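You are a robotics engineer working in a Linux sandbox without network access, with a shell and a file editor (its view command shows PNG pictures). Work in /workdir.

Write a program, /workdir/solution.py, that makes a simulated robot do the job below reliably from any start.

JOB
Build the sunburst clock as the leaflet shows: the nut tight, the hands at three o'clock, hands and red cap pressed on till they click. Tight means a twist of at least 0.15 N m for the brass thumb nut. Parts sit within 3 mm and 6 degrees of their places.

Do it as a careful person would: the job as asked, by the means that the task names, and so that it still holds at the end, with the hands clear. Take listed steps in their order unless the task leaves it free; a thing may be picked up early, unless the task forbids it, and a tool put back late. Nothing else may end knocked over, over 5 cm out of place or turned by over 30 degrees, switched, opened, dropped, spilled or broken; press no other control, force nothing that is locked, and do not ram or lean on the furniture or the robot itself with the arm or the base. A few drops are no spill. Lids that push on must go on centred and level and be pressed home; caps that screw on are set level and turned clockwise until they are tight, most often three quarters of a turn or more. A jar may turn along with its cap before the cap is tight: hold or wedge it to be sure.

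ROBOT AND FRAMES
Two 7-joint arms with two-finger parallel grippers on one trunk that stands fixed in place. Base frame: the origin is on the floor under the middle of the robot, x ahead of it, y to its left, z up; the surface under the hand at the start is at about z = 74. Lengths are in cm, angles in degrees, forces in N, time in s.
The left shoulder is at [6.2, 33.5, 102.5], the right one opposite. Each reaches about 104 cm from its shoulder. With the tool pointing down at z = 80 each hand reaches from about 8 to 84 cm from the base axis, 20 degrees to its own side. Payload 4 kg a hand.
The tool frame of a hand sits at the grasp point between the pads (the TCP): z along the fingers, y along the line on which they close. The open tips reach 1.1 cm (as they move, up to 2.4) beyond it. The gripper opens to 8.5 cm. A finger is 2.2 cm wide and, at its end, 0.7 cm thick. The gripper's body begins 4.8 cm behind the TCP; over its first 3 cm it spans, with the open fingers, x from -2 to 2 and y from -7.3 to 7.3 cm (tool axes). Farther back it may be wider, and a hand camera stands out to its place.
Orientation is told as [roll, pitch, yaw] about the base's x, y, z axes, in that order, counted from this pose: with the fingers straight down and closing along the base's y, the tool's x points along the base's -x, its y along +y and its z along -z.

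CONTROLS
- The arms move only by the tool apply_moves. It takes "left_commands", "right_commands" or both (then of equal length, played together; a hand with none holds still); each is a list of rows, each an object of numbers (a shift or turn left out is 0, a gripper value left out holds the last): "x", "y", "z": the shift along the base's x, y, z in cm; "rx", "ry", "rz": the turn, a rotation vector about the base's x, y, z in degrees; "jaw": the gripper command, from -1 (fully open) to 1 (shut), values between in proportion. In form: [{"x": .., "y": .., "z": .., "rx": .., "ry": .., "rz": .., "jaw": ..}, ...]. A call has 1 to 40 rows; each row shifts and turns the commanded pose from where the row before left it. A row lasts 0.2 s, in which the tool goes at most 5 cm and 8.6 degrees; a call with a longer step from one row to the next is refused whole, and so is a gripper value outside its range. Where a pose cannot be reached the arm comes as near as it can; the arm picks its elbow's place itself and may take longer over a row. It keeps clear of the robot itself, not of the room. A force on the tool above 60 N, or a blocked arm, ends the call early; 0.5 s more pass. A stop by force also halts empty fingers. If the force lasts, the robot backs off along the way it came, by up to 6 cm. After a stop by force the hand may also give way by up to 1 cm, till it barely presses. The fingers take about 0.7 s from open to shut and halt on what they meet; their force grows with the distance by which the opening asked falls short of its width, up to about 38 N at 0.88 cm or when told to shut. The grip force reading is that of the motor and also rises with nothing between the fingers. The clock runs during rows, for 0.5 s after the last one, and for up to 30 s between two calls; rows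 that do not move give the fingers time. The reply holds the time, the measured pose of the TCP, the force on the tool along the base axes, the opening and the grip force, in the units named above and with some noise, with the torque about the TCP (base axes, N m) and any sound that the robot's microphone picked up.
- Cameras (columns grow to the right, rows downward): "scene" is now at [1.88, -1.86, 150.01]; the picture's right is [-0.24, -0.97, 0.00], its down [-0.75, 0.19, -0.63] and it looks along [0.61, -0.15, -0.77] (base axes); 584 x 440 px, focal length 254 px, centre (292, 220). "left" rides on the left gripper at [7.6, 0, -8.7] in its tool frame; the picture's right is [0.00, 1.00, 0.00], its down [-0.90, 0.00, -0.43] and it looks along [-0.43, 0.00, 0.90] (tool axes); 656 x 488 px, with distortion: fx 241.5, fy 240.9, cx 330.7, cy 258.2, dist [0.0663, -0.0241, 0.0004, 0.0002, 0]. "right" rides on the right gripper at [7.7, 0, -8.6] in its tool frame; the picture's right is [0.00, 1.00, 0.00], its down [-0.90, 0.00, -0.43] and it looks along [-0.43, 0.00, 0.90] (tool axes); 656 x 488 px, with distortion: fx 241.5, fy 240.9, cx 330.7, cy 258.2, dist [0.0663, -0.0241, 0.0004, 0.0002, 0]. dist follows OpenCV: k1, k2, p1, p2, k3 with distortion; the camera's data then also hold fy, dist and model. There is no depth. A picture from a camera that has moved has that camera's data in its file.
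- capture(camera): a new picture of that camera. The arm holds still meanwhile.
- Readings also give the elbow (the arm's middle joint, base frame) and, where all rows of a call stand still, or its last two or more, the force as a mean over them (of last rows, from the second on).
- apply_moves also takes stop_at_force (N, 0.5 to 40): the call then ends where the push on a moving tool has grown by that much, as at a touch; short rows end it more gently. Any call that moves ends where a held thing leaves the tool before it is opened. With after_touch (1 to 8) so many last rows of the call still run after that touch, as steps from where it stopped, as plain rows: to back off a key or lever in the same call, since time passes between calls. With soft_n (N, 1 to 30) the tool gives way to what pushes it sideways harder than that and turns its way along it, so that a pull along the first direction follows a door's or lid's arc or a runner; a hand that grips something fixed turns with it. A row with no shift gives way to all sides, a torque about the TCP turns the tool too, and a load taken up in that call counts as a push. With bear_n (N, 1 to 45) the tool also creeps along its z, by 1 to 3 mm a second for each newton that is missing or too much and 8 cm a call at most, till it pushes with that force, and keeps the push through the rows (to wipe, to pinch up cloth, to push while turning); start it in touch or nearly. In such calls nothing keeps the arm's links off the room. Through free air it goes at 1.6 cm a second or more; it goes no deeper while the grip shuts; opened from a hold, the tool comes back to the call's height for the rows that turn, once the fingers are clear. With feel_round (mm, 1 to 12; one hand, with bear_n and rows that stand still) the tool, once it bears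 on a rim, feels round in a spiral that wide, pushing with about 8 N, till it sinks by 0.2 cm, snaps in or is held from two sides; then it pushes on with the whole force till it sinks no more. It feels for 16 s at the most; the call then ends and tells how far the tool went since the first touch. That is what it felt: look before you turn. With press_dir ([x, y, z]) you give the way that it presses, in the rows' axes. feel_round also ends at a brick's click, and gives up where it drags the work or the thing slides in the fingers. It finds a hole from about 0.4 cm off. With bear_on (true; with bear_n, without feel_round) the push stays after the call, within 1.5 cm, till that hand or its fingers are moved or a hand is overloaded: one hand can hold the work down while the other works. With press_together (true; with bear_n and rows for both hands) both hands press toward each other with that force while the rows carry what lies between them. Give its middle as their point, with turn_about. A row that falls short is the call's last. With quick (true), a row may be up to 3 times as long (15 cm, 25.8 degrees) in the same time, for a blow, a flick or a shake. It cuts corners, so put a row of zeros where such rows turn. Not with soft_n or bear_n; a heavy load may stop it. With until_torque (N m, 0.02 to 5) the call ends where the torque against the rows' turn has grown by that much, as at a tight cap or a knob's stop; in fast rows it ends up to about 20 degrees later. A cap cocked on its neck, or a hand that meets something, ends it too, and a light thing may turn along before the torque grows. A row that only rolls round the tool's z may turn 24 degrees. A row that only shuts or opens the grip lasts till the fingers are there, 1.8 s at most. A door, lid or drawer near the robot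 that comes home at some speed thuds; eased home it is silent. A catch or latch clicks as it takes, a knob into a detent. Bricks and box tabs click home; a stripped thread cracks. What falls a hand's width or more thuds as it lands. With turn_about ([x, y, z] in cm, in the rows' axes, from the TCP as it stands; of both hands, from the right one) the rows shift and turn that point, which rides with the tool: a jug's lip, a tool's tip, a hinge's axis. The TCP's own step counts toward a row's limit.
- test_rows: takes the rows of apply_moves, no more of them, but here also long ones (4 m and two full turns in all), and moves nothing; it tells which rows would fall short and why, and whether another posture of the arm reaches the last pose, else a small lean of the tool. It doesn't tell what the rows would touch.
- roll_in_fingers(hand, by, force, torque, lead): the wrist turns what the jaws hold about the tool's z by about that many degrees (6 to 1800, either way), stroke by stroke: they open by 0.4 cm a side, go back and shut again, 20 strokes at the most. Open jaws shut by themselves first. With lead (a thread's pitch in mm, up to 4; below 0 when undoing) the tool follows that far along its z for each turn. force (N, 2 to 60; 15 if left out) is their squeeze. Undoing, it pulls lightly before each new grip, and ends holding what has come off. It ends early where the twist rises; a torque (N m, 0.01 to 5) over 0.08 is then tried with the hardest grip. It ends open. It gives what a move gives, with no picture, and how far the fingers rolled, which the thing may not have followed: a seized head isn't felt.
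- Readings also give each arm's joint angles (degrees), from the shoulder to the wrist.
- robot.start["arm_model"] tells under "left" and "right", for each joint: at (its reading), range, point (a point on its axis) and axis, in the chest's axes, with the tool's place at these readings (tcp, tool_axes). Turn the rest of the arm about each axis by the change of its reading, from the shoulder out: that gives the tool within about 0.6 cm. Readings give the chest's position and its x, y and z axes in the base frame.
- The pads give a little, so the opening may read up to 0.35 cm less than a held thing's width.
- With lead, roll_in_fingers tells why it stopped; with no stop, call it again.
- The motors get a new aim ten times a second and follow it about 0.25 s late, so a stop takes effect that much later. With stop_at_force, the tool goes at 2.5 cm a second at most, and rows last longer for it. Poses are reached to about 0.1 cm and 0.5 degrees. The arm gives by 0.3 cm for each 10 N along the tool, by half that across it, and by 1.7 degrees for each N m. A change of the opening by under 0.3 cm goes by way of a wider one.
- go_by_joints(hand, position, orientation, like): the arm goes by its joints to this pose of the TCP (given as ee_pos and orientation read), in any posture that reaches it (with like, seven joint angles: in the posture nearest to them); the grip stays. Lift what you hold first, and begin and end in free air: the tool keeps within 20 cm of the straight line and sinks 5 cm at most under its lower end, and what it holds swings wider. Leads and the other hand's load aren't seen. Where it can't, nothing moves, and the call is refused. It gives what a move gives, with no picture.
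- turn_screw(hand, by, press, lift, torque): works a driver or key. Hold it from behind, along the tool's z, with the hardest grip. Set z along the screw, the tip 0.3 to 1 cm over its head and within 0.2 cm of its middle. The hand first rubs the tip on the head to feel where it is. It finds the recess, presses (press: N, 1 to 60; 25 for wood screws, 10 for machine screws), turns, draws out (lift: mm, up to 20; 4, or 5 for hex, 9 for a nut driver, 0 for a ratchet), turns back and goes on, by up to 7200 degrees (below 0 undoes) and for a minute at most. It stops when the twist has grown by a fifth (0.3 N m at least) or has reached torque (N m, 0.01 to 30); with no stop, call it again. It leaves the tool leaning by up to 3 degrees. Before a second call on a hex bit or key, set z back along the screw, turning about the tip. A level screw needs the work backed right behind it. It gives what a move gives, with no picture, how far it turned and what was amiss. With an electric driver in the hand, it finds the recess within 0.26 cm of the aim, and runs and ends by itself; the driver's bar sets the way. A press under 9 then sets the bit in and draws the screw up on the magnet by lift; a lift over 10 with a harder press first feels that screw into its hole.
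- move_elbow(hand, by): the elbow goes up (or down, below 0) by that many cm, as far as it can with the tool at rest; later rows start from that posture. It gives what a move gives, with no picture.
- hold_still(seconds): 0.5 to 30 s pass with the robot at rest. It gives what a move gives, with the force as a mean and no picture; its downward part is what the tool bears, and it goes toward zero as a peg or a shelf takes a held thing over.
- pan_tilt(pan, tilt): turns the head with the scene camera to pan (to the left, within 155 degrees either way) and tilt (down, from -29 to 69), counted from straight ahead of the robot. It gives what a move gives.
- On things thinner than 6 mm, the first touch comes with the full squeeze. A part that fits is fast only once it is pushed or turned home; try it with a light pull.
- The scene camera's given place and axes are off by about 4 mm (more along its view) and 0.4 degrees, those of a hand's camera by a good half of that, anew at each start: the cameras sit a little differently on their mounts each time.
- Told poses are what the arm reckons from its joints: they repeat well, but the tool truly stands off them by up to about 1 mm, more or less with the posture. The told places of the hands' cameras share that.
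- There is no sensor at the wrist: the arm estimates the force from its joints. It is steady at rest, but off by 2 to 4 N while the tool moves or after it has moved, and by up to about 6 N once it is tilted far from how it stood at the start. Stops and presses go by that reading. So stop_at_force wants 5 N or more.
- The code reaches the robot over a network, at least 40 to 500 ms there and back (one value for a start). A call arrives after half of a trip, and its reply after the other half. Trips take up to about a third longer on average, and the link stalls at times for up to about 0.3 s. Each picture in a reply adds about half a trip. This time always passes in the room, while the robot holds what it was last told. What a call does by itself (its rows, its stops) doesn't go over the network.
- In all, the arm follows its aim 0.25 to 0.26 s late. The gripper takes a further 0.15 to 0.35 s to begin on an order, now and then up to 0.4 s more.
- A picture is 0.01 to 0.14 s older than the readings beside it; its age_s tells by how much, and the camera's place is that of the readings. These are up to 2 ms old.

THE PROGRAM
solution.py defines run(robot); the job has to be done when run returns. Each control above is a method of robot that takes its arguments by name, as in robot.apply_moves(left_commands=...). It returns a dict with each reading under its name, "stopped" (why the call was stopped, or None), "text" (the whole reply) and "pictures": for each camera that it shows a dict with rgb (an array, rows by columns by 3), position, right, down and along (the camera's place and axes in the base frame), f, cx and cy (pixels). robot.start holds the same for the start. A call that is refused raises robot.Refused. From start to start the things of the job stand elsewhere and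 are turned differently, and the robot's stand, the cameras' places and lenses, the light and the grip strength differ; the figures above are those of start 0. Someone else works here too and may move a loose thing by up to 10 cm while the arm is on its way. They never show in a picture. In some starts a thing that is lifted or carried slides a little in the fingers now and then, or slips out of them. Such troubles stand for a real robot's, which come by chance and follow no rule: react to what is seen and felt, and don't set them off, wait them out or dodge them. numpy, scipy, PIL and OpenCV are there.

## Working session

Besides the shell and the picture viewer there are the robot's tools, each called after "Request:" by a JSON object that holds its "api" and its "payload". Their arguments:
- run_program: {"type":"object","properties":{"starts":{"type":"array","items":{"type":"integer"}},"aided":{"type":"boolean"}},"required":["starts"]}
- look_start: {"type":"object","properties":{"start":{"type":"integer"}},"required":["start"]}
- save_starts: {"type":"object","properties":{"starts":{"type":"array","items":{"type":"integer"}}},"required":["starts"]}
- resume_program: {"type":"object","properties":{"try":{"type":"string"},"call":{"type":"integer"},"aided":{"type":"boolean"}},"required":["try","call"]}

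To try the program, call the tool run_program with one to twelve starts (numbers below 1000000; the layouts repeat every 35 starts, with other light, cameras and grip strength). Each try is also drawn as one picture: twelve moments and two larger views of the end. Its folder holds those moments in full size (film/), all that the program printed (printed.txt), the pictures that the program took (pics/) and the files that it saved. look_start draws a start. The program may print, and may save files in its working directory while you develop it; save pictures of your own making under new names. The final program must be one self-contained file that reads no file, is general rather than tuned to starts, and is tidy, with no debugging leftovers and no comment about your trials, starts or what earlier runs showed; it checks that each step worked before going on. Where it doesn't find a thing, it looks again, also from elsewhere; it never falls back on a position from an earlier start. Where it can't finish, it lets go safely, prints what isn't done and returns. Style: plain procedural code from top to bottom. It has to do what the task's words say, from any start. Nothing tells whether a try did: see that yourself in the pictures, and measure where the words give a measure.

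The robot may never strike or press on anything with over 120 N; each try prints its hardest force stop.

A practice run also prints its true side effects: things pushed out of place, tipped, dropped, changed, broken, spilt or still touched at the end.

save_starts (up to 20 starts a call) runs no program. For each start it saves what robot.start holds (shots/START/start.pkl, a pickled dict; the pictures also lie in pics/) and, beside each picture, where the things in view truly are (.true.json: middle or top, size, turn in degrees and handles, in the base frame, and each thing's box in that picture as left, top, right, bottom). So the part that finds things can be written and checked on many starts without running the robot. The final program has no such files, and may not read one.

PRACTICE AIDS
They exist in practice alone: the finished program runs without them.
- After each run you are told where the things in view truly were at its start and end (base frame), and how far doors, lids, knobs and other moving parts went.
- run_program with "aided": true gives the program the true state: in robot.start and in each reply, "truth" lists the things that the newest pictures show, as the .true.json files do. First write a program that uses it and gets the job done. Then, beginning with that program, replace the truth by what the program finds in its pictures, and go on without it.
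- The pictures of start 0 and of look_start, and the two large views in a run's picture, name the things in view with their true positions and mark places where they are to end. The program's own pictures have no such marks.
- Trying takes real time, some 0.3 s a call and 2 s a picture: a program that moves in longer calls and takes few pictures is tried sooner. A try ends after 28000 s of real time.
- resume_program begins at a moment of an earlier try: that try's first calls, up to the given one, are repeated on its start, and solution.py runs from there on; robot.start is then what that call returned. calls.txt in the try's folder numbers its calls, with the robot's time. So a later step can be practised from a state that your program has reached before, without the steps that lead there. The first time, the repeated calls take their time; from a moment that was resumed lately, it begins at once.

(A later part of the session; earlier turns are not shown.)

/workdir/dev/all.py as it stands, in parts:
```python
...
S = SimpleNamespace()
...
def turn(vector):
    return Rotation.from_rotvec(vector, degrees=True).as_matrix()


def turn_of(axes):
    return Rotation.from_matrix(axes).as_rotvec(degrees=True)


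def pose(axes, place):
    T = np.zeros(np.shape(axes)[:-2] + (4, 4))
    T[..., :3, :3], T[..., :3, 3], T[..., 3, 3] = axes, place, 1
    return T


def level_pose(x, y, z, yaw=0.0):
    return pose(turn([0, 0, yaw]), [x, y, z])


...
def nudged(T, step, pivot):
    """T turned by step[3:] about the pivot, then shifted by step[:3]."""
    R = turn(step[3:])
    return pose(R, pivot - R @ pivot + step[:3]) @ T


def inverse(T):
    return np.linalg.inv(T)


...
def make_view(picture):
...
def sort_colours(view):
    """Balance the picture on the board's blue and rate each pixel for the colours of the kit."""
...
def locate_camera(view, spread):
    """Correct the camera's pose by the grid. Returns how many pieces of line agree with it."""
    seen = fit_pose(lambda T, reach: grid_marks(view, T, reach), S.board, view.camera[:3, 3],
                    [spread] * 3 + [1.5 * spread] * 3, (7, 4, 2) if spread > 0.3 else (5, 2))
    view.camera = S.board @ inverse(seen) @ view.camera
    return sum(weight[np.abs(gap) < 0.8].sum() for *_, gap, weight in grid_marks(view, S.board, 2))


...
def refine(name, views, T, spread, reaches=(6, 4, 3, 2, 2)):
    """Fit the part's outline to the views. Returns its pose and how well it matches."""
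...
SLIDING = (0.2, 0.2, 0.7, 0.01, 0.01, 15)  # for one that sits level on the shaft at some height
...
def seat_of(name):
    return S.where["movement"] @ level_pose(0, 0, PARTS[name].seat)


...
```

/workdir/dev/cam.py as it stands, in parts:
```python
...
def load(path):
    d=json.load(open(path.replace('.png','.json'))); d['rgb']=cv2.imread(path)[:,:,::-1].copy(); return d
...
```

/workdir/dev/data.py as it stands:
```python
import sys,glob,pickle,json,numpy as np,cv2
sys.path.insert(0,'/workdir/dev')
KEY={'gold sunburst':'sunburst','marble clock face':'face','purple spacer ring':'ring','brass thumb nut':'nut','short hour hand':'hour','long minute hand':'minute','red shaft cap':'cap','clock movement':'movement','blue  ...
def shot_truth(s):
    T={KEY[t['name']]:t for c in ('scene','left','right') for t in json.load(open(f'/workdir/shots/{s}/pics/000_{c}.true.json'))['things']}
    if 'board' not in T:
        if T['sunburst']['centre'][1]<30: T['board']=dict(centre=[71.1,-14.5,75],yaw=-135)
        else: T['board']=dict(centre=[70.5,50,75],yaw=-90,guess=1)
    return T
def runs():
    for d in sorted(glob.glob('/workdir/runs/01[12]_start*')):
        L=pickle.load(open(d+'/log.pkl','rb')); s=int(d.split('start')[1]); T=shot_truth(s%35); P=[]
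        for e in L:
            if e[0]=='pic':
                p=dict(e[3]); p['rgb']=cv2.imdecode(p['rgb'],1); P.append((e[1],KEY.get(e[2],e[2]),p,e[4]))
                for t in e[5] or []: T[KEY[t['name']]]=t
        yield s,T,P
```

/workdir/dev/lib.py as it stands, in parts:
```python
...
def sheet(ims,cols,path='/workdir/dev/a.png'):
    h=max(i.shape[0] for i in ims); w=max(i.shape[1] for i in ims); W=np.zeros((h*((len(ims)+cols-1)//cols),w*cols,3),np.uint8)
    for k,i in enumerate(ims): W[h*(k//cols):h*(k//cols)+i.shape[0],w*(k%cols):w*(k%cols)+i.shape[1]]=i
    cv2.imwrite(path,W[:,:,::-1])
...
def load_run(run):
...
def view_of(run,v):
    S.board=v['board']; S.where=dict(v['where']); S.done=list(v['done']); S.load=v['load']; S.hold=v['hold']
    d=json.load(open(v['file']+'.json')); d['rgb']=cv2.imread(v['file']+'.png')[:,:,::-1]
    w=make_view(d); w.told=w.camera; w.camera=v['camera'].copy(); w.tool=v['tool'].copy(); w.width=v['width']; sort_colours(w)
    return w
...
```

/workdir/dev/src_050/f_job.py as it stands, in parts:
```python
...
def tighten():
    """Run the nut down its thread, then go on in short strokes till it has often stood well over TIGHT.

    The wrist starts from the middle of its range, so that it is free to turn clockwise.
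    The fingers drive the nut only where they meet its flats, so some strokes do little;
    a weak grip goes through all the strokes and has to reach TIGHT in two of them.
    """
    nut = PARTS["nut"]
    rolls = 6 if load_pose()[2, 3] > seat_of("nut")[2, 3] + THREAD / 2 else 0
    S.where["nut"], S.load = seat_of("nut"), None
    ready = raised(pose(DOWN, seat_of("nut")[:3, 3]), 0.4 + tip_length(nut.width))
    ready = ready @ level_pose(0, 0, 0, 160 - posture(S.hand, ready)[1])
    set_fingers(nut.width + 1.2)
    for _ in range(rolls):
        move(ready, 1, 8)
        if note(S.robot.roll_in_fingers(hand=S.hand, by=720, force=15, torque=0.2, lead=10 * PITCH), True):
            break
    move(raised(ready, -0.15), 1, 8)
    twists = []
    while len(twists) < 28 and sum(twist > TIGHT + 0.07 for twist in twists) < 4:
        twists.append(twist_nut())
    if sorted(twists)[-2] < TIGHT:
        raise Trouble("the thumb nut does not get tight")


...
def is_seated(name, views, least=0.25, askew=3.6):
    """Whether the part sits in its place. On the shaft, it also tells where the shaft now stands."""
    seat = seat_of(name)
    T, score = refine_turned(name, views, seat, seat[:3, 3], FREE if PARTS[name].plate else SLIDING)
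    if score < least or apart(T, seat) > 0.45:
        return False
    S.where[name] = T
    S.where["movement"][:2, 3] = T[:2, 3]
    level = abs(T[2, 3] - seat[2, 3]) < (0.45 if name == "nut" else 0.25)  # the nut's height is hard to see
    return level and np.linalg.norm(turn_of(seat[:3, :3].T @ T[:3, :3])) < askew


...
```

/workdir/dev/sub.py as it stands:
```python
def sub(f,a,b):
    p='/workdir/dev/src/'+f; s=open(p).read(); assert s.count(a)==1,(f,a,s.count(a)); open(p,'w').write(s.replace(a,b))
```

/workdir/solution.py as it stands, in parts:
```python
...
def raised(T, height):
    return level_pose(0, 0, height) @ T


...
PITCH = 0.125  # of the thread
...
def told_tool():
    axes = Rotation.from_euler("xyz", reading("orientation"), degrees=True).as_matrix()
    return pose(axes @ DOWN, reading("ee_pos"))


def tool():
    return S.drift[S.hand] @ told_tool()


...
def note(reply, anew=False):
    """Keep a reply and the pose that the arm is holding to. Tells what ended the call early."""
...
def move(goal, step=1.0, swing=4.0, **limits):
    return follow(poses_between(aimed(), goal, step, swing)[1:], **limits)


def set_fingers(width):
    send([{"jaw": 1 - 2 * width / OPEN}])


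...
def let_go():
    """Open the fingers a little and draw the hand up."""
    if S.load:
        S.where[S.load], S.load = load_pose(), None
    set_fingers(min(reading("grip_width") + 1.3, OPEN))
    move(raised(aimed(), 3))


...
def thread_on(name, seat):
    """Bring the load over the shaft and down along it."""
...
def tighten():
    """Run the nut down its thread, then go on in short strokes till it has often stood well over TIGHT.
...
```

```bash
cd /workdir/dev && cat > t47.py <<'E'
from lib import *
import re
# nut height errors in logged runs
errs=[]
for f in sorted(glob.glob('/workdir/runs/*/log.txt')):
    if int(f.split('/')[3][:3])<20: continue
    for l in open(f):
        m=re.search(r'is_seated -> (\w+) \[\s*(\S+)\s+(\S+)\s+(\S+?)\s*\].*true \[(\S+), (\S+), (\S+)\].* q (\S+)',l)
        if m and abs(float(m[7])-78.7)<0.11: errs.append((round(float(m[4])-78.65,2),float(m[8]),m[1],f.split('/')[3]))
errs.sort(); print(len(errs),errs[:4],errs[-10:]); print('low q',sorted(errs,key=lambda e:e[1])[:5])
V=load_run('055_start70024'); v=[v for v in V if v['call']==258][0]
LM=inverse(v['tool'])@v['camera']; view_of('055_start70024',v); print(S.where['movement'][:3,3],S.done)
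run='054_start70024'
calls=[l.split() for l in open(f'/workdir/runs/{run}/calls.txt')]; caps=[int(c[0]) for c in calls if c[3]=='capture']
files=sorted([f[:-5] for f in glob.glob(f'/workdir/runs/{run}/pics/*.json') if not f.endswith('.true.json') and '/000_' not in f],key=lambda f:int(f.split('/')[-1].split('_')[0])); m=dict(zip(caps,files))
def get(c):
    d=json.load(open(m[c]+'.json')); d['rgb']=cv2.imread(m[c]+'.png')[:,:,::-1]; w=make_view(d); sort_colours(w); locate_camera(w,0.4); w.tool=w.camera@inverse(LM); w.width=8.5; sort_colours(w); locate_camera(w,0.12); return w
for cs in ((232,235),(501,504)):
  ws=[get(c) for c in cs]
  for dx,dy in ((0,0),(.1,0),(-.1,0),(0,.1),(0,-.1),(.15,.15),(-.15,-.15),(.15,-.15),(-.15,.15)):
    seat=level_pose(dx,dy,0)@seat_of('nut'); T,q=refine('nut',ws,seat,SLIDING); print(cs,(dx,dy),(T-seat_of('nut'))[:3,3].round(2),round(q,2))
E
python3 t47.py
```

```text
91 [(-0.03, 0.46, 'True', '045_start6011'), (-0.02, 0.47, 'True', '026_start25'), (-0.02, 0.51, 'True', '049_start6016'), (-0.02, 0.53, 'True', '026_start26')] [(0.18, 0.61, 'True', '025_start10'), (0.18, 0.62, 'True', '025_start12'), (0.18, 0.63, 'True', '026_start23'), (0.19, 0.58, 'True', '025_start6'), (0.19, 0.63, 'True', '026_start18'), (0.19, 0.65, 'True', '025_start15'), (0.2, 0.52, 'True', '045_start6003'), (0.2, 0.61, 'True', '025_start8'), (0.2, 0.62, 'True', '039_start5007'), (0.29, 0.61, 'True', '055_start70024')]
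low q [(0.02, 0.36, 'True', '049_start3'), (0.02, 0.4, 'True', '037_start1010'), (0.01, 0.42, 'True', '050_start6025'), (0.02, 0.42, 'True', '050_start6023'), (0.04, 0.42, 'True', '037_start1016')]
[ 72.47495355 -15.93526304  74.799805  ] ['sunburst', 'face', 'ring']
(232, 235) (0, 0) [-0.01  0.    0.45] 0.57
(232, 235) (0.1, 0) [-0.01 -0.    0.38] 0.57
(232, 235) (-0.1, 0) [-0.03  0.02  0.19] 0.62
(232, 235) (0, 0.1) [-0.01  0.01  0.37] 0.58
(232, 235) (0, -0.1) [-0.02  0.01  0.36] 0.59
(232, 235) (0.15, 0.15) [-0.02  0.    0.18] 0.58
(232, 235) (-0.15, -0.15) [-0.01  0.    0.45] 0.58
(232, 235) (0.15, -0.15) [-0.02 -0.    0.25] 0.59
(232, 235) (-0.15, 0.15) [-0.01  0.    0.42] 0.58
(501, 504) (0, 0) [-0.01  0.02  0.4 ] 0.63
(501, 504) (0.1, 0) [-0.01  0.    0.34] 0.63
(501, 504) (-0.1, 0) [-0.01  0.    0.38] 0.62
(501, 504) (0, 0.1) [-0.01  0.01  0.34] 0.63
(501, 504) (0, -0.1) [-0.02  0.    0.29] 0.64
(501, 504) (0.15, 0.15) [-0.01  0.    0.38] 0.62
(501, 504) (-0.15, -0.15) [-0.01  0.    0.39] 0.62
(501, 504) (0.15, -0.15) [-0.01  0.02  0.37] 0.64
(501, 504) (-0.15, 0.15) [-0.02  0.02  0.27] 0.66
```

```bash
cd /workdir/dev && cat > retry_test.py <<'E'

class _P:
    def __init__(s,r): s._r=r; s.start=r.start; s.Refused=r.Refused
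    def __getattr__(s,k):
        f=getattr(s._r,k)
        def g(**a):
            r=f(**a)
            if k!='capture': print(k[:5],'dz %.2f'%sum(x.get('z',0) for x in a.get('right_commands',[])),str(r['stopped'])[:30],'z',r['right_ee_pos'][2],'aim %.2f'%S.aim['right'][2,3],'Fz',r['right_force'][2],'w',r['right_grip_width'])
            return r
        return g
def run(robot):
    robot=_P(robot)
    vars(S).update(robot=robot, reply=robot.start, where={}, done=['sunburst','face','ring'], failed=[], troubles=0, load='nut',heard="", aim={}, lens={}, mount={}, bias={}, drift={},hand='right')
    S.bias['right']=S.drift['right']=np.eye(4); S.aim['right']=told_tool()
    S.board=level_pose(71.086,-14.486,74.8,-135); S.where['movement']=level_pose(72.45,-15.97,74.8,-135)
    print(told_tool().round(2))
    nut=raised(seat_of('nut'),0.3); S.hold=inverse(tool())@nut; S.where['nut']=nut
    try:
        thread_on('nut',seat_of('nut')); tighten(); print('tight')
    except Trouble as e: print('TROUBLE',e)
    let_go()
E
cat src/[a-y]_*.py retry_test.py > ../solution.py
```

```text
(no output)
```

Request:
{"api": "resume_program", "payload": {"try": "054_start70024", "call": 247}}

```text
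start 70024: the program ran to its end; ended at 796 s after 77 calls; force stops 0; side effects: none; picture: runs/057_start70024/film.png
truly, at the start (base frame, cm): gold sunburst middle [98.7, 5.1, 75.7], turned -134.0 degrees; marble clock face middle [65.5, -29.5, 75.7], turned -77.0 degrees; purple spacer ring middle [45.1, -35.9, 75.2], turned 22.0 degrees; brass thumb nut middle [43.7, -50.4, 74.4], turned -161.0 degrees; short hour hand middle [48.6, -16.8, 75.2], turned -9.0 degrees; long minute hand middle [49.2, -25.8, 75.2], turned -164.0 degrees; red shaft cap middle [46.7, -30.9, 75.4], turned 133.0 degrees; blue project board middle [71.1, -14.5, 75.0], turned -135.0 degrees; clock movement middle [72.5, -15.9, 78.3], turned -135.0 degrees
truly, at the end (base frame, cm): gold sunburst middle [72.5, -16.0, 77.3], turned -137.0 degrees; marble clock face middle [72.5, -15.9, 77.8], turned -137.0 degrees; purple spacer ring middle [72.5, -15.9, 77.8], turned 17.0 degrees; brass thumb nut middle [72.5, -15.9, 78.7], turned 175.0 degrees; short hour hand middle [48.6, -16.8, 75.2], turned -9.0 degrees; long minute hand middle [49.3, -25.8, 75.2], turned -164.0 degrees; red shaft cap middle [46.7, -30.9, 75.4], turned 133.0 degrees; clock movement middle [72.5, -15.9, 78.3], turned -136.0 degrees; blue project board middle [71.1, -14.5, 75.0], turned -135.0 degrees; clock leaflet middle [100.0, -28.0, 87.3], turned -140.0 degrees
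 z 80.78 aim 80.80 Fz -0.8 w 2.39
apply dz 0.00 None z 80.81 aim 80.79 Fz 0.4 w 3.19
apply dz 0.00 None z 80.83 aim 80.80 Fz 0.2 w 2.39
apply dz 0.00 None z 80.83 aim 80.81 Fz 0.6 w 2.39
apply dz 0.00 None z 80.82 aim 80.81 Fz 0.9 w 3.19
apply dz 0.00 None z 80.82 aim 80.81 Fz 0.7 w 2.39
apply dz 0.00 None z 80.82 aim 80.82 Fz -0.4 w 2.36
apply dz 0.00 None z 80.86 aim 80.82 Fz -0.1 w 3.16
apply dz 0.00 None z 80.86 aim 80.83 Fz -0.6 w 2.36
apply dz 0.00 None z 80.86 aim 80.84 Fz -0.6 w 2.36
apply dz 0.00 None z 80.86 aim 80.84 Fz 0.0 w 3.16
apply dz 0.00 None z 80.86 aim 80.85 Fz 0.5 w 2.36
apply dz 0.00 None z 80.85 aim 80.85 Fz 2.5 w 2.33
apply dz 0.00 None z 80.8 aim 80.85 Fz -0.6 w 3.16
apply dz 0.00 None z 80.83 aim 80.84 Fz -1.3 w 2.33
apply dz 0.00 None z 80.82 aim 80.84 Fz 0.1 w 2.33
apply dz 0.00 None z 80.79 aim 80.83 Fz 0.6 w 3.16
apply dz 0.00 None z 80.8 aim 80.82 Fz 0.9 w 2.36
apply dz 0.00 None z 80.79 aim 80.82 Fz -0.1 w 2.36
apply dz 0.00 None z 80.76 aim 80.81 Fz 0.2 w 3.16
apply dz 0.00 None z 80.76 aim 80.80 Fz 0.8 w 2.36
apply dz 0.00 None z 80.81 aim 80.79 Fz -0.3 w 2.39
apply dz 0.00 None z 80.83 aim 80.79 Fz 0.1 w 3.19
apply dz 0.00 None z 80.83 aim 80.80 Fz 1.8 w 2.39
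apply dz 0.00 None z 80.82 aim 80.81 Fz -0.1 w 2.39
apply dz 0.00 None z 80.82 aim 80.81 Fz -0.2 w 3.19
apply dz 0.00 None z 80.86 aim 80.81 Fz 1.6 w 2.39
apply dz 0.00 None z 80.85 aim 80.83 Fz 1.8 w 2.39
apply dz 0.00 None z 80.76 aim 80.83 Fz -1.5 w 3.16
apply dz 0.00 None z 80.78 aim 80.81 Fz 0.1 w 2.39
apply dz 0.00 None z 80.77 aim 80.81 Fz -0.2 w 2.36
apply dz 0.00 None z 80.8 aim 80.80 Fz 0.5 w 3.16
apply dz 0.00 None z 80.82 aim 80.80 Fz 1.2 w 2.36
apply dz 0.00 None z 80.82 aim 80.80 Fz -0.1 w 2.36
apply dz 0.00 None z 80.81 aim 80.81 Fz 0.1 w 3.16
apply dz 0.00 None z 80.81 aim 80.81 Fz 0.6 w 2.33
apply dz 0.00 None z 80.81 aim 80.81 Fz 0.1 w 2.33
apply dz 0.00 None z 80.82 aim 80.81 Fz 0.0 w 3.16
apply dz 0.00 None z 80.82 aim 80.81 Fz -0.4 w 2.33
apply dz 0.00 None z 80.82 aim 80.81 Fz 0.8 w 2.36
apply dz 0.00 None z 80.83 aim 80.82 Fz 1.1 w 3.16
apply dz 0.00 None z 80.83 aim 80.82 Fz 1.2 w 2.36
apply dz 0.00 None z 80.83 aim 80.82 Fz -0.6 w 2.36
apply dz 0.00 None z 80.83 aim 80.82 Fz 0.1 w 3.16
apply dz 0.00 None z 80.84 aim 80.83 Fz 0.6 w 2.36
apply dz 0.00 None z 80.84 aim 80.83 Fz 0.6 w 2.39
apply dz 0.00 None z 80.84 aim 80.83 Fz -0.2 w 3.16
tight
apply dz 0.00 None z 80.84 aim 80.83 Fz -0.3 w 4.5
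apply dz 3.00 None z 83.85 aim 83.84 Fz 1.2 w 4.5
```

```bash
cd /workdir && cp dev/final_051.py solution.py; head -14 runs/057_start70024/printed.txt; cat > /tmp/probe.py <<'E'
def run(robot):
    print("\n".join(l for l in robot.start["text"].split("\n") if l.startswith(("right_ee","right_or","right_f","right_g","stop","right_mean"))), robot.start["stopped"])
E
```

```text
[[  0.71   0.71  -0.    72.49]
 [  0.71  -0.71  -0.   -15.84]
 [ -0.     0.    -1.    80.93]
 [  0.     0.     0.     1.  ]]
apply dz -0.75 stopped in row 5 (right hand): z 80.93 aim 80.18 Fz 1.2 w 2.33
apply dz 0.00 None z 80.93 aim 80.93 Fz 0.6 w 3.63
apply dz -0.10 None z 80.78 aim 80.83 Fz -0.4 w 3.63
apply dz 0.00 None z 80.78 aim 80.82 Fz 0.4 w 2.39
apply dz 0.00 None z 80.77 aim 80.81 Fz 0.8 w 2.39
apply dz 0.00 None z 80.78 aim 80.80 Fz -0.1 w 3.19
apply dz 0.00 None z 80.75 aim 80.79 Fz -0.2 w 2.39
apply dz 0.00 None z 80.75 aim 80.78 Fz 1.8 w 2.39
apply dz 0.00 None z 80.81 aim 80.77 Fz -0.5 w 3.19
apply dz 0.00 None z 80.81 aim 80.78 Fz 0.0 w 2.39
```

```bash
cp /tmp/probe.py /workdir/solution.py
```

```text
(no output)
```

Request:
{"api": "resume_program", "payload": {"try": "054_start70024", "call": 248}}

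```text
start 70024: the program ran to its end; ended at 682 s after 0 calls; force stops 0; side effects: clock nut is still touched; picture: runs/058_start70024/film.png
truly, at the start (base frame, cm): gold sunburst middle [98.7, 5.1, 75.7], turned -134.0 degrees; marble clock face middle [65.5, -29.5, 75.7], turned -77.0 degrees; purple spacer ring middle [45.1, -35.9, 75.2], turned 22.0 degrees; brass thumb nut middle [43.7, -50.4, 74.4], turned -161.0 degrees; short hour hand middle [48.6, -16.8, 75.2], turned -9.0 degrees; long minute hand middle [49.2, -25.8, 75.2], turned -164.0 degrees; red shaft cap middle [46.7, -30.9, 75.4], turned 133.0 degrees; blue project board middle [71.1, -14.5, 75.0], turned -135.0 degrees; clock movement middle [72.5, -15.9, 78.3], turned -135.0 degrees
truly, at the end (base frame, cm): gold sunburst middle [72.5, -15.9, 77.2], turned -136.0 degrees; marble clock face middle [72.5, -15.9, 77.8], turned -137.0 degrees; purple spacer ring middle [72.5, -15.9, 77.8], turned 18.0 degrees; brass thumb nut middle [72.5, -15.9, 78.7], turned 179.0 degrees; long minute hand middle [49.3, -25.8, 75.2], turned -164.0 degrees; clock movement middle [72.5, -15.9, 78.3], turned -136.0 degrees; blue project board middle [71.1, -14.5, 75.0], turned -135.0 degrees; clock leaflet middle [100.0, -28.0, 87.3], turned -140.0 degrees
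right_ee_pos: [72.5, -15.85, 80.92]
right_orientation: [0.0, 0.0, -135.1]
right_force: [-0.2, 1.3, 7.5]
right_mean force: [-0.06, 1.16, 7.42]
right_grip_width: 2.33
right_gripper_force: 26.8 None
```

Request:
{"api": "resume_program", "payload": {"try": "054_start70024", "call": 249}}

```text
start 70024: the program ran to its end; ended at 684 s after 0 calls; force stops 0; side effects: none; picture: runs/059_start70024/film.png
truly, at the start (base frame, cm): gold sunburst middle [98.7, 5.1, 75.7], turned -134.0 degrees; marble clock face middle [65.5, -29.5, 75.7], turned -77.0 degrees; purple spacer ring middle [45.1, -35.9, 75.2], turned 22.0 degrees; brass thumb nut middle [43.7, -50.4, 74.4], turned -161.0 degrees; short hour hand middle [48.6, -16.8, 75.2], turned -9.0 degrees; long minute hand middle [49.2, -25.8, 75.2], turned -164.0 degrees; red shaft cap middle [46.7, -30.9, 75.4], turned 133.0 degrees; blue project board middle [71.1, -14.5, 75.0], turned -135.0 degrees; clock movement middle [72.5, -15.9, 78.3], turned -135.0 degrees
truly, at the end (base frame, cm): gold sunburst middle [72.5, -15.9, 77.3], turned -136.0 degrees; marble clock face middle [72.5, -15.9, 77.8], turned -137.0 degrees; purple spacer ring middle [72.5, -15.9, 77.8], turned 18.0 degrees; brass thumb nut middle [72.5, -15.9, 78.7], turned 179.0 degrees; long minute hand middle [49.3, -25.8, 75.2], turned -164.0 degrees; clock movement middle [72.5, -15.9, 78.3], turned -136.0 degrees; blue project board middle [71.1, -14.5, 75.0], turned -135.0 degrees; clock leaflet middle [100.0, -28.0, 87.3], turned -140.0 degrees
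right_ee_pos: [72.5, -15.84, 80.92]
right_orientation: [0.0, -0.1, -135.1]
right_force: [1.7, 0.6, 0.3]
right_mean force: [1.47, 0.91, 0.05]
right_grip_width: 3.63
right_gripper_force: 0.0 None
```

```bash
cd /workdir && cp dev/final_051.py solution.py
```

```text
(no output)
```

```bash
cd /workdir/dev && cat > t48.py <<'E'
from lib import *
V=load_run('055_start70024'); v=[v for v in V if v['call']==258][0]
w=view_of('055_start70024',v)
d=json.load(open(v['file']+'.json')); d['rgb']=w.rgb; told=make_view(d).camera
mount=pose(turn([-0.34,-0.11,-0.04]),[-0.1,-0.26,0.43]); bias=nudged(np.eye(4),np.r_[0.02,-0.02,-0.02,0,0,0.13],S.board[:3,3])
lens=inverse(v['tool'])@v['camera']@inverse(mount)
run='054_start70024'
calls=[l.split() for l in open(f'/workdir/runs/{run}/calls.txt')]; caps=[int(c[0]) for c in calls if c[3]=='capture']
files=sorted([f[:-5] for f in glob.glob(f'/workdir/runs/{run}/pics/*.json') if not f.endswith('.true.json') and '/000_' not in f],key=lambda f:int(f.split('/')[-1].split('_')[0])); m=dict(zip(caps,files))
ims=[]
for c,wd in ((232,8.5),(235,8.5),(238,8.5),(241,8.5),(244,4),(247,2.33),(262,4),(265,2.33),(283,2.33),(427,2.33)):
    d=json.load(open(m[c]+'.json')); d['rgb']=cv2.imread(m[c]+'.png')[:,:,::-1]; w=make_view(d); t=w.camera.copy()
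    w.camera=bias@t@mount; w.tool=bias@t@inverse(lens); w.width=wd; sort_colours(w); r=w.camera.copy()
    n=locate_camera(w,0.12); C=w.camera@inverse(r)
    print(c,'tool',w.tool[:3,3].round(2),'n',n,'corr',(C@w.tool-w.tool)[:3,3].round(2),turn_of(C[:3,:3]).round(2),'age',d.get('age_s'))
    if c in (247,265): ims.append(np.clip(w.rgb,0,255).astype(np.uint8)[::-1,::-1])
sheet(ims,2)
E
python3 t48.py; grep -n "def seat_of" -A8 src/*.py; grep -n "def raised" -A5 src/*.py
```

```text
232 tool [ 71.86 -16.81  87.07] n 300.0 corr [ 0.15 -0.09  0.02] [-0.19 -0.07 -0.01] age 0.026
235 tool [ 71.52 -15.2   87.04] n 538.0 corr [ 0.07 -0.17 -0.  ] [-0.19  0.05 -0.04] age 0.039
238 tool [ 71.62 -17.01  87.67] n 319.0 corr [ 0.13 -0.06  0.03] [-0.18 -0.07 -0.02] age 0.036
241 tool [ 71.19 -15.18  87.18] n 547.0 corr [ 0.07 -0.16  0.01] [-0.2   0.06 -0.05] age 0.045
244 tool [ 72.31 -15.86  83.87] n 182.0 corr [ 0.14 -0.1   0.03] [-0.2  -0.1  -0.04] age 0.048
247 tool [ 72.41 -15.77  80.9 ] n 141.0 corr [ 0.12 -0.08  0.01] [-0.22 -0.08 -0.04] age 0.043
262 tool [ 72.27 -15.96  83.99] n 187.0 corr [ 0.13 -0.08  0.02] [-0.2  -0.07 -0.04] age 0.017
265 tool [ 72.23 -16.    80.95] n 141.0 corr [ 0.13 -0.09  0.02] [-0.23 -0.06 -0.04] age 0.028
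283 tool [ 72.25 -16.01  80.99] n 139.0 corr [ 0.11 -0.08  0.01] [-0.21 -0.06 -0.04] age 0.041
427 tool [ 72.27 -15.95  80.98] n 141.0 corr [ 0.14 -0.07  0.02] [-0.21 -0.08 -0.04] age 0.023
src/e_plan.py:5:def seat_of(name):
src/e_plan.py-6-    return S.where["movement"] @ level_pose(0, 0, PARTS[name].seat)
src/e_plan.py-7-
src/e_plan.py-8-
src/e_plan.py-9-def opening_for(name):
src/e_plan.py-10-    return PARTS[name].width + 1.6
src/e_plan.py-11-
src/e_plan.py-12-
src/e_plan.py-13-def grasps(name):
src/a_head.py:67:def raised(T, height):
src/a_head.py-68-    return level_pose(0, 0, height) @ T
src/a_head.py-69-
src/a_head.py-70-
src/a_head.py-71-def nudged(T, step, pivot):
src/a_head.py-72-    """T turned by step[3:] about the pivot, then shifted by step[:3]."""
```

```bash
cd /workdir/dev && rm -rf src_055 && cp -r src src_055 && python3 - <<'E'
from sub import sub
sub('f_job.py','''    set_fingers(nut.width + 1.2)
    for _ in range(rolls):
        move(ready, 1, 8)
        if note(S.robot.roll_in_fingers(hand=S.hand, by=720, force=15, torque=0.2, lead=10 * PITCH), True):
            break
    move(raised(ready, -0.15), 1, 8)
''','''    set_fingers(nut.width + 1.2)
    move(ready, 1, 8)
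    for _ in range(rolls):
        if note(S.robot.roll_in_fingers(hand=S.hand, by=720, force=15, torque=0.2, lead=10 * PITCH), True):
            break
        move(ready, 1, 8)
    S.aim[S.hand] = told_tool()
    move(raised(ready, -0.15), 1, 8)
''')
sub('f_job.py','''    level = abs(T[2, 3] - seat[2, 3]) < (0.45 if name == "nut" else 0.25)  # the nut's height is hard to see
''','''    level = name == "nut" or abs(T[2, 3] - seat[2, 3]) < 0.25  # that the nut is down is told by its twist
''')
E
diff -r src src_055; sed -i 's/raised(seat_of(.nut.),0.3)/raised(seat_of("nut"),0.07)/' retry_test.py; grep -n "0.07" retry_test.py; cat src/[a-y]_*.py retry_test.py > ../solution.py
```

```text
diff -r src/f_job.py src_055/f_job.py
151d150
<     move(ready, 1, 8)
152a152
>         move(ready, 1, 8)
155,156d154
<         move(ready, 1, 8)
<     S.aim[S.hand] = told_tool()
182c180
<     level = name == "nut" or abs(T[2, 3] - seat[2, 3]) < 0.25  # that the nut is down is told by its twist
---
>     level = abs(T[2, 3] - seat[2, 3]) < (0.45 if name == "nut" else 0.25)  # the nut's height is hard to see
17:    nut=raised(seat_of("nut"),0.07); S.hold=inverse(tool())@nut; S.where['nut']=nut
```

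Request:
{"api": "resume_program", "payload": {"try": "054_start70024", "call": 247}}

```text
start 70024: the program ran to its end; ended at 789 s after 72 calls; force stops 0; side effects: none; picture: runs/060_start70024/film.png
truly, at the start (base frame, cm): gold sunburst middle [98.7, 5.1, 75.7], turned -134.0 degrees; marble clock face middle [65.5, -29.5, 75.7], turned -77.0 degrees; purple spacer ring middle [45.1, -35.9, 75.2], turned 22.0 degrees; brass thumb nut middle [43.7, -50.4, 74.4], turned -161.0 degrees; short hour hand middle [48.6, -16.8, 75.2], turned -9.0 degrees; long minute hand middle [49.2, -25.8, 75.2], turned -164.0 degrees; red shaft cap middle [46.7, -30.9, 75.4], turned 133.0 degrees; blue project board middle [71.1, -14.5, 75.0], turned -135.0 degrees; clock movement middle [72.5, -15.9, 78.3], turned -135.0 degrees
truly, at the end (base frame, cm): gold sunburst middle [72.5, -16.0, 77.3], turned -137.0 degrees; marble clock face middle [72.5, -15.9, 77.8], turned -137.0 degrees; purple spacer ring middle [72.5, -15.9, 77.8], turned 17.0 degrees; brass thumb nut middle [72.5, -15.9, 78.7], turned 176.0 degrees; short hour hand middle [48.6, -16.8, 75.2], turned -9.0 degrees; long minute hand middle [49.3, -25.8, 75.2], turned -164.0 degrees; red shaft cap middle [46.7, -30.9, 75.4], turned 133.0 degrees; clock movement middle [72.5, -15.9, 78.3], turned -136.0 degrees; blue project board middle [71.1, -14.5, 75.0], turned -135.0 degrees; clock leaflet middle [100.0, -28.0, 87.3], turned -140.0 degrees
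0.85 aim 80.87 Fz -0.9 w 2.36
apply dz 0.00 None z 80.83 aim 80.87 Fz 0.1 w 3.16
apply dz 0.00 None z 80.86 aim 80.86 Fz 0.8 w 2.36
apply dz 0.00 None z 80.87 aim 80.86 Fz -0.2 w 2.39
apply dz 0.00 None z 80.87 aim 80.86 Fz -0.3 w 3.16
apply dz 0.00 None z 80.9 aim 80.86 Fz -0.9 w 2.39
apply dz 0.00 None z 80.91 aim 80.87 Fz 0.2 w 2.39
apply dz 0.00 None z 80.9 aim 80.88 Fz 0.3 w 3.19
apply dz 0.00 None z 80.89 aim 80.89 Fz 0.9 w 2.39
apply dz 0.00 None z 80.88 aim 80.89 Fz 2.0 w 2.39
apply dz 0.00 None z 80.89 aim 80.89 Fz 0.2 w 3.19
apply dz 0.00 None z 80.88 aim 80.89 Fz 0.5 w 2.39
apply dz 0.00 None z 80.9 aim 80.88 Fz -0.8 w 2.36
apply dz 0.00 None z 80.88 aim 80.89 Fz -0.9 w 3.16
apply dz 0.00 None z 80.9 aim 80.89 Fz 0.0 w 2.36
apply dz 0.00 None z 80.89 aim 80.89 Fz -0.2 w 2.36
apply dz 0.00 None z 80.88 aim 80.89 Fz 0.7 w 3.16
apply dz 0.00 None z 80.9 aim 80.89 Fz 0.7 w 2.36
apply dz 0.00 None z 80.9 aim 80.89 Fz -0.1 w 2.33
apply dz 0.00 None z 80.81 aim 80.89 Fz -0.5 w 3.16
apply dz 0.00 None z 80.84 aim 80.87 Fz 0.4 w 2.33
apply dz 0.00 None z 80.84 aim 80.86 Fz 0.5 w 2.33
apply dz 0.00 None z 80.89 aim 80.86 Fz -0.5 w 3.16
apply dz 0.00 None z 80.84 aim 80.87 Fz -1.1 w 2.36
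apply dz 0.00 None z 80.85 aim 80.86 Fz -0.3 w 2.36
apply dz 0.00 None z 80.83 aim 80.86 Fz -0.4 w 3.16
apply dz 0.00 None z 80.85 aim 80.85 Fz -0.3 w 2.36
apply dz 0.00 None z 80.85 aim 80.85 Fz -0.6 w 2.39
apply dz 0.00 None z 80.85 aim 80.85 Fz 0.4 w 3.16
apply dz 0.00 None z 80.87 aim 80.85 Fz -0.3 w 2.39
apply dz 0.00 None z 80.88 aim 80.86 Fz -0.1 w 2.39
apply dz 0.00 None z 80.9 aim 80.86 Fz 1.3 w 3.19
apply dz 0.00 None z 80.85 aim 80.87 Fz -0.1 w 2.39
apply dz 0.00 None z 80.85 aim 80.87 Fz -1.3 w 2.39
apply dz 0.00 None z 80.85 aim 80.86 Fz -0.2 w 3.16
apply dz 0.00 None z 80.85 aim 80.86 Fz -0.1 w 2.39
apply dz 0.00 None z 80.85 aim 80.86 Fz 0.2 w 2.36
apply dz 0.00 None z 80.86 aim 80.85 Fz 0.7 w 3.16
apply dz 0.00 None z 80.86 aim 80.86 Fz 0.5 w 2.36
apply dz 0.00 None z 80.86 aim 80.86 Fz 0.2 w 2.36
apply dz 0.00 None z 80.87 aim 80.86 Fz 0.1 w 3.16
apply dz 0.00 None z 80.86 aim 80.86 Fz 0.4 w 2.36
apply dz 0.00 None z 80.86 aim 80.86 Fz -0.2 w 2.33
apply dz 0.00 None z 80.85 aim 80.86 Fz -0.4 w 3.13
apply dz 0.00 None z 80.87 aim 80.86 Fz -0.4 w 2.33
apply dz 0.00 None z 80.86 aim 80.86 Fz 0.3 w 2.36
apply dz 0.00 None z 80.87 aim 80.86 Fz 0.3 w 3.16
tight
apply dz 0.00 None z 80.87 aim 80.86 Fz 0.1 w 4.43
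apply dz 3.00 None z 83.85 aim 83.86 Fz 0.6 w 4.43
```

```bash
cd /workdir && cp dev/final_051.py solution.py; head -14 runs/060_start70024/printed.txt; tail -3 runs/060_start70024/printed.txt
```

```text
[[  0.71   0.71  -0.    72.51]
 [  0.71  -0.71  -0.   -15.84]
 [ -0.     0.    -1.    80.92]
 [  0.     0.     0.     1.  ]]
apply dz -0.52 None z 80.91 aim 80.40 Fz 6.8 w 2.33
apply dz 0.00 None z 80.92 aim 80.91 Fz 0.3 w 3.63
apply dz 0.07 None z 80.45 aim 80.98 Fz 0.1 w 3.63
apply dz 0.38 None z 80.84 aim 80.83 Fz 0.5 w 3.63
apply dz 0.00 None z 80.88 aim 80.83 Fz 0.3 w 2.39
apply dz 0.00 None z 80.88 aim 80.84 Fz 1.3 w 2.39
apply dz 0.00 None z 80.88 aim 80.85 Fz 0.9 w 3.16
apply dz 0.00 None z 80.9 aim 80.86 Fz 0.9 w 2.39
apply dz 0.00 None z 80.91 aim 80.87 Fz -0.2 w 2.39
apply dz 0.00 None z 80.91 aim 80.88 Fz 0.7 w 3.19
tight
apply dz 0.00 None z 80.87 aim 80.86 Fz 0.1 w 4.43
apply dz 3.00 None z 83.85 aim 83.86 Fz 0.6 w 4.43
```

```bash
cd /workdir && dev/mk.sh final && cp solution.py dev/final_061.py && cp -r dev/src dev/src_061 && cat dev/src/a_head.py dev/src/e_plan.py
```

```text
1377 ../solution.py
"""Build the sunburst clock in the leaflet's order.

Lengths are in cm, angles in degrees. A pose is a 4x4 matrix in the robot's base frame.
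The frame of a part sits under its hole, with z up and y towards twelve o'clock.
The grid printed on the project board serves to locate the hand cameras exactly.
"""
from contextlib import suppress
from itertools import product
from types import SimpleNamespace

import cv2
import numpy as np
from scipy import ndimage
from scipy.optimize import least_squares
from scipy.spatial.transform import Rotation

# What is known of the robot and the table:
#   hand, main: the arm in use and the one that does most of the work; reply, heard: its readings and sounds
#   aim: the pose each arm holds to; lens, mount: its camera as told and that camera's correction
#   bias, drift: how far its readings are off in all, and as last seen
#   board, where: poses of the board and the parts; done: the parts mounted so far
#   load, hold: the part in the fingers and its pose in the tool's frame
#   failed: grasps that did not work; troubles: mishaps in the present step
S = SimpleNamespace()


class Trouble(Exception):
    """A step did not work out."""


# ---------------------------------------------------------------- poses

UP = np.array([0.0, 0.0, 1.0])
DOWN = np.diag([-1.0, 1.0, -1.0])  # the tool's axes with the fingers straight down


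def wrap(angle, middle=0.0):
    return (angle - middle + 180) % 360 - 180 + middle


def unit(v):
    return v / np.maximum(np.linalg.norm(v, axis=-1, keepdims=True), 1e-9)


def ramp(value, low, high):
    return np.clip((value - low) / (high - low), 0, 1)


def turn(vector):
    return Rotation.from_rotvec(vector, degrees=True).as_matrix()


def turn_of(axes):
    return Rotation.from_matrix(axes).as_rotvec(degrees=True)


def pose(axes, place):
    T = np.zeros(np.shape(axes)[:-2] + (4, 4))
    T[..., :3, :3], T[..., :3, 3], T[..., 3, 3] = axes, place, 1
    return T


def level_pose(x, y, z, yaw=0.0):
    return pose(turn([0, 0, yaw]), [x, y, z])


def raised(T, height):
    return level_pose(0, 0, height) @ T


def nudged(T, step, pivot):
    """T turned by step[3:] about the pivot, then shifted by step[:3]."""
    R = turn(step[3:])
    return pose(R, pivot - R @ pivot + step[:3]) @ T


def inverse(T):
    return np.linalg.inv(T)


def apply(T, points):
    return np.asarray(points, float) @ T[:3, :3].T + T[:3, 3]


def yaw_of(T):
    return np.degrees(np.arctan2(T[..., 1, 0] - T[..., 0, 1], T[..., 0, 0] + T[..., 1, 1]))


def tilt_of(T):
    return np.degrees(np.arccos(np.clip(T[2, 2], -1, 1)))


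def apart(A, B):
    """Level distance between two poses."""
    return np.linalg.norm(A[:2, 3] - B[:2, 3])


# ---------------------------------------------------------------- the kit

TABLE_TOP = 74.0
BOARD_TOP = 74.8
BOARD_HALF = np.array([42.0, 16.5])
BOARD_HUE = np.array([0.73, 1.0, 1.21])  # red, green and blue of the board in white light
GRID = np.array([0.9973, 0.9945])  # the lines lie two such units apart
CRADLE = level_pose(0, 2, 0)  # in the frame of the board, whose y points to the leaflet
SPINDLE = 6.95  # height of the shaft's tip over the board
PIN = 2.1  # the locating pin stands this far from the shaft, towards twelve
PITCH = 0.125  # of the thread
THREAD = 0.75  # the nut meets the thread this far above its seat
TIGHT = 0.15  # N m
QUARTERS = np.array([[0, 1], [1, 0], [0, -1], [-1, 0]])


def circle(radius, z, x=0.0, y=0.0):
    a = np.radians(np.arange(0, 360, 10))
    return np.c_[x + radius * np.cos(a), y + radius * np.sin(a), np.full(len(a), z)]


def drum(radius, bottom, top, x=0.0, y=0.0):
    return np.r_[circle(radius, bottom, x, y), circle(radius, top, x, y)]


def rays():
    """The sunburst's outline, and bumps that cover its twelve rays."""
    t = np.linspace(0, 1, 7)
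    rim, bumps = [], []
    for i in range(12):
        R = turn([0, 0, 30 * i])
        along, half = 6.24 + t * (3.54 if i % 3 else 4.93), 1.44 * (1 - t ** 2.2)
        rim.append(np.c_[np.r_[along, along[-2:0:-1]], np.r_[-half, half[-2:0:-1]], np.full(12, 0.5)] @ R.T)
        bumps += [(*along[k] * R[:2, 0], max(half[k], 0.1), 0.5) for k in (3, 5, 6)]
    return np.vstack(rim), bumps


def kit_part(title, colour, radius, height, seat, hole, **more):
    """A round part; the other parts add to this.

    shapes: (kind, colour, points) that outline it; marks: (colour, weight, points) that tell
    how it is turned; bumps: (x, y, radius, top) of what stands in the fingers' way;
    handles: where the fingers take it, and width: how wide it is there.
    """
    part = SimpleNamespace(title=title, colour=colour, radius=radius, height=height, seat=seat,
                           shapes=[("solid", colour, drum(radius, 0, height)),
                                   ("flat", colour, circle(radius, height))], marks=[],
                           bumps=[(0, 0, radius, height)], handles=[(0, 0, 0)], width=2 * radius,
                           span=radius, plate=False, pointer=None, clicks=False)
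    vars(part).update(more)
    if hole:
        part.shapes.append(("hole", colour, circle(hole, height)))
    return part


def kit_plate(title, colour, radius, seat, rim, bumps, stud_ring, stud_radius, stud_colours):
    """A disc that goes over the shaft and the pin; the fingers take it by one of its four studs."""
    studs = stud_ring * QUARTERS
    span = np.linalg.norm(rim[:, :2], axis=1).max()
    shapes = [("flat", colour, rim), ("hole", colour, circle(0.27, 0.5, 0, PIN))]
    shapes += [("solid", c, drum(0.945 * stud_radius, 0.5, 1.38, *s)) for c, s in zip(stud_colours, studs)]
    marks = [(c, 0.25, circle(0.3, 1.2, *s)[::9]) for c, s in zip(stud_colours, studs)]
    return kit_part(title, colour, radius, 0.5, seat, 0.44, shapes=shapes, marks=marks, span=span,
                    bumps=bumps + [(0, 0, radius, 0.5)] + [(*s, stud_radius, 1.7) for s in studs],
                    handles=[(*s, 0.5) for s in studs], width=2 * stud_radius, plate=True)


def kit_hand(title, seat, hole, pointer, blade):
    """blade: pairs of distance from the hole and half width."""
    R = turn([0, 0, pointer])
    along, half = np.array(blade).T
    rim = np.c_[np.r_[along, along[::-1]], np.r_[-half, half[::-1]], np.full(2 * len(along), 0.12)]
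    spine = np.c_[np.linspace(1.3, along[-1] - 0.7, 8), np.zeros(8), np.full(8, 0.12)]
    around = np.r_[spine + [0, 1.1, 0], spine - [0, 1.1, 0]]
    return kit_part(title, "dark", 0.8, 0.8, seat, hole, span=along[-1], pointer=pointer, clicks=True,
                    shapes=[("solid", "dark", drum(0.8, 0, 0.8)), ("open", "dark", rim @ R.T)],
                    marks=[("black", 1, spine @ R.T), ("black", -1, around @ R.T)],
                    bumps=[(0, 0, 0.8, 0.8)] + [(*p[:2], 0.7, 0.15) for p in spine[1::2] @ R.T])


def kit_movement():
    """The movement's case with the shaft and the pin that stand on it."""
    corners = 2.8 * np.array([[1, 1], [-1, 1], [-1, -1], [1, -1]])
    case = np.r_[np.c_[corners, np.full(4, 1.2)], np.c_[corners, np.full(4, 1.6)]]
    shapes = [("solid", "dark", case), ("solid", "brass", drum(0.385, 1.7, 4.5)),
              ("solid", "brass", drum(0.17, 5.5, 6.7))]
    return kit_part("movement", "dark", 2.8, 1.6, 0, 0, shapes=shapes, span=5.5, marks=[("dark", 1, 0.85 * case)],
                    bumps=[(0, 0, 5.3, 1.6), (0, PIN, 0.25, 3.0), (0, 0, 0.4, SPINDLE)])


PARTS = {
    "movement": kit_movement(),
    "sunburst": kit_plate("gold sunburst", "brass", 7.5, 1.6, *rays(), 7.95, 0.8, ["purple"] * 4),
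    "face": kit_plate("clock face", "white", 6.4, 2.1, circle(6.4, 0.5), [], 5.4, 0.64,
                      ["red", "gold", "gold", "gold"]),
    "ring": kit_part("purple ring", "purple", 1.6, 0.8, 2.6, 0.44),
    "nut": kit_part("thumb nut", "brass", 1.19, 0.9, 3.4, 0.4,
                    shapes=[("solid", "brass", np.r_[drum(1.19, 0.15, 0.75), drum(1.04, 0, 0.9)])]),
    "hour": kit_hand("hour hand", 4.55, 0.3, 0, [(0.9, 0.26), (1.65, 0.26), (2.27, 0.66), (3.62, 0.03)]),
    "minute": kit_hand("minute hand", 5.45, 0.2, 90, [(0.9, 0.23), (2.4, 0.23), (3.3, 0.43), (5.27, 0.03)]),
    "cap": kit_part("red cap", "red", 0.75, 1.2, 6.33, 0, clicks=True,
                    shapes=[("solid", "red", np.r_[drum(0.75, 0.1, 0.97), circle(0.44, 1.2)])]),
}
ORDER = ["sunburst", "face", "ring", "nut", "hour", "minute", "cap"]




# ---------------------------------------------------------------- planning

def seat_of(name):
    return S.where["movement"] @ level_pose(0, 0, PARTS[name].seat)


def opening_for(name):
    return PARTS[name].width + 1.6


def grasps(name):
    """Tool poses in the part's frame that hold it, how awkward each is, and which suit mounting."""
    part, found = PARTS[name], []
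    for handle in part.handles:
        facing = np.degrees(np.arctan2(-handle[1], -handle[0])) if part.plate else part.pointer or 0
        for twist, lean in product(range(-180, 180, 15), (0, 5, 10, 15, 20, 30, 40, -10, -20)):
            axes = turn((facing + twist + 180) * UP) @ turn([0, lean, 0]) @ DOWN
            off_middle = np.clip(-lean / 30, -0.5, 0.5)
            height = 0.2 + (1.1 - abs(off_middle)) * abs(np.sin(np.radians(lean)))
            if height > 0.5 + 0.15 * part.plate:
                continue
            grasp = pose(axes, handle + height * UP - axes @ [off_middle, 0, tip_length(part.width)])
            askew = abs(twist) * bool(part.marks)
            suits = askew <= 135 if part.plate else lean == 0 and askew <= 60
            found.append((grasp, abs(lean) / 10 + askew / 40, suits))
    return [np.array(column) for column in zip(*found)]


def effort(hand, name, tools, lift):
    """How hard it is to hold the part with the tool at these poses, coming from lift cm above."""
    discs = gripper_discs(opening_for(name))
    cost = np.maximum(strain(hand, tools), strain(hand, raised(tools, lift)))
    for margin, least, penalty in ((-0.45, 0.08, np.inf), (-0.2, 0.08, 4), (0, 0.08, 6), (0.6, 0.08, 1),
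                                   (2, -7, 4)):
        left = np.isfinite(cost)
        cost[left] += np.where(clearance(tools[left], discs, margin, name) < least, penalty, 0)
    for failed in S.failed:
        alike = np.einsum("...ij,ij", tools[..., :3, :3], failed[:3, :3]) > 1 + 2 * np.cos(np.radians(35))
        cost += 2 * (alike & (np.linalg.norm((tools - failed)[..., :3, 3], axis=-1) < 2))
    return cost


def room_from_sunburst(name, T):
    """How far the part at poses T is from the rim of the mounted sunburst."""
    discs = part_discs(name, np.eye(4))
    gaps = np.linalg.norm(carried(T, discs)[..., :2] - S.where["movement"][:2, 3], axis=-1) - discs[:, 3]
    return gaps.min(-1) - PARTS["sunburst"].span + 99 * (name == "sunburst")


def free_places(name):
    """Poses at which the part could be set down on the board, with their costs, the best first."""
    now, discs = S.where[name], part_discs(name, np.eye(4))
    x, y, spin = np.mgrid[-36:37:2, -12:13:2, -180:180:30].reshape(3, -1)
    places = pose(turn((yaw_of(now) + spin)[:, None] * UP), apply(S.board, np.c_[x, y, 0 * x]))
    room = room_from_sunburst(name, places)
    overhang = np.maximum(np.abs(x) - BOARD_HALF[0], np.abs(y) - BOARD_HALF[1]) + PARTS[name].span
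    free = (clearance(raised(places, 0.1), discs, 1.3, name) > 0) & (room > 1.7) & (overhang < 2)
    cramped = (clearance(raised(places, 0.1), discs, 3.0, name) < 0) * 1.5 + ramp(room, 3.5, 1.7)
    costs = np.linalg.norm((places - now)[:, :2, 3], axis=1) / 10 + np.abs(spin) / 90
    costs += cramped + 2 * ramp(overhang, -8, 2)
    return [(costs[i], places[i]) for i in costs.argsort() if free[i]][:600]


def plan_righting(name):
    """For a part on its rim: the arm, the grasp, and a leaning pose from which it settles on its base."""
    part = PARTS[name]
    grasp = pose(turn([0, 90, 0]) @ DOWN, [tip_length(part.width) - 0.55, 0, part.height / 2 + 0.45])
    costs, places = (np.array(column) for column in zip(*free_places(name)))
    places = places @ pose(turn([0, -30, 0]), [0, 0, 0.15 + part.radius / 2])
    costs[clearance(places @ grasp, WRIST_DISCS) < 1] = np.inf
    totals = {hand: effort(hand, name, S.where[name] @ grasp[None], 3) + effort(hand, name, places @ grasp, 3)
              + costs + 2 * (hand != S.main) for hand in SIDE}
    hand = min(SIDE, key=lambda hand: totals[hand].min())
    if np.isinf(totals[hand].min()):
        raise Trouble(f"the {part.title} cannot be set upright where it lies")
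    return hand, grasp, places[totals[hand].argmin()]


def plan(name, to_clock):
    """Choose the arm and the grasp, and the pose to bring the part to: its seat or a handier place."""
    part, now = PARTS[name], S.where[name]
    holds, awkward, suits = grasps(name)
    spins = np.array([0] if part.marks else range(-180, 180, 15))
    seats = seat_of(name) @ pose(turn(spins[:, None] * UP), 0)
    spinning = np.abs(wrap(yaw_of(seats) - yaw_of(now)))[:, None] / 180
    taking, mounting, best = {}, {}, (np.inf,)
    for hand in SIDE:
        handling = awkward + 2 * (hand != S.main)
        taking[hand] = handling + effort(hand, name, now @ holds, 3)
        seating = spinning + effort(hand, name, seats[:, None] @ holds, SPINDLE + 1.2 - part.seat)
        mounting[hand] = np.where(suits, handling + seating.min(0), np.inf)
        direct = taking[hand] + np.where(suits, seating.min(0), np.inf)
        i = direct.argmin()
        if to_clock and (tilt_of(now) < 3 or on_shaft(now)) and direct[i] < best[0]:
            best = direct[i], hand, holds[i], seats[seating[:, i].argmin()]
    least = sum(min(costs[hand].min() for hand in SIDE) for costs in (taking, mounting))
    for cost, T in free_places(name) if np.isfinite(least) and not on_shaft(now) else ():
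        if 1 + cost + least > best[0]:
            break
        there = {hand: effort(hand, name, T @ holds, 3) for hand in SIDE}
        onward = min((there[hand] + mounting[hand]).min() for hand in SIDE)
        for hand in SIDE:
            totals = 1 + cost + taking[hand] + there[hand] + onward
            if totals.min() < best[0]:
                best = totals.min(), hand, holds[totals.argmin()], T
    if len(best) == 1:
        raise Trouble(f"the {part.title} cannot be grasped where it lies")
    return best[1:]
```

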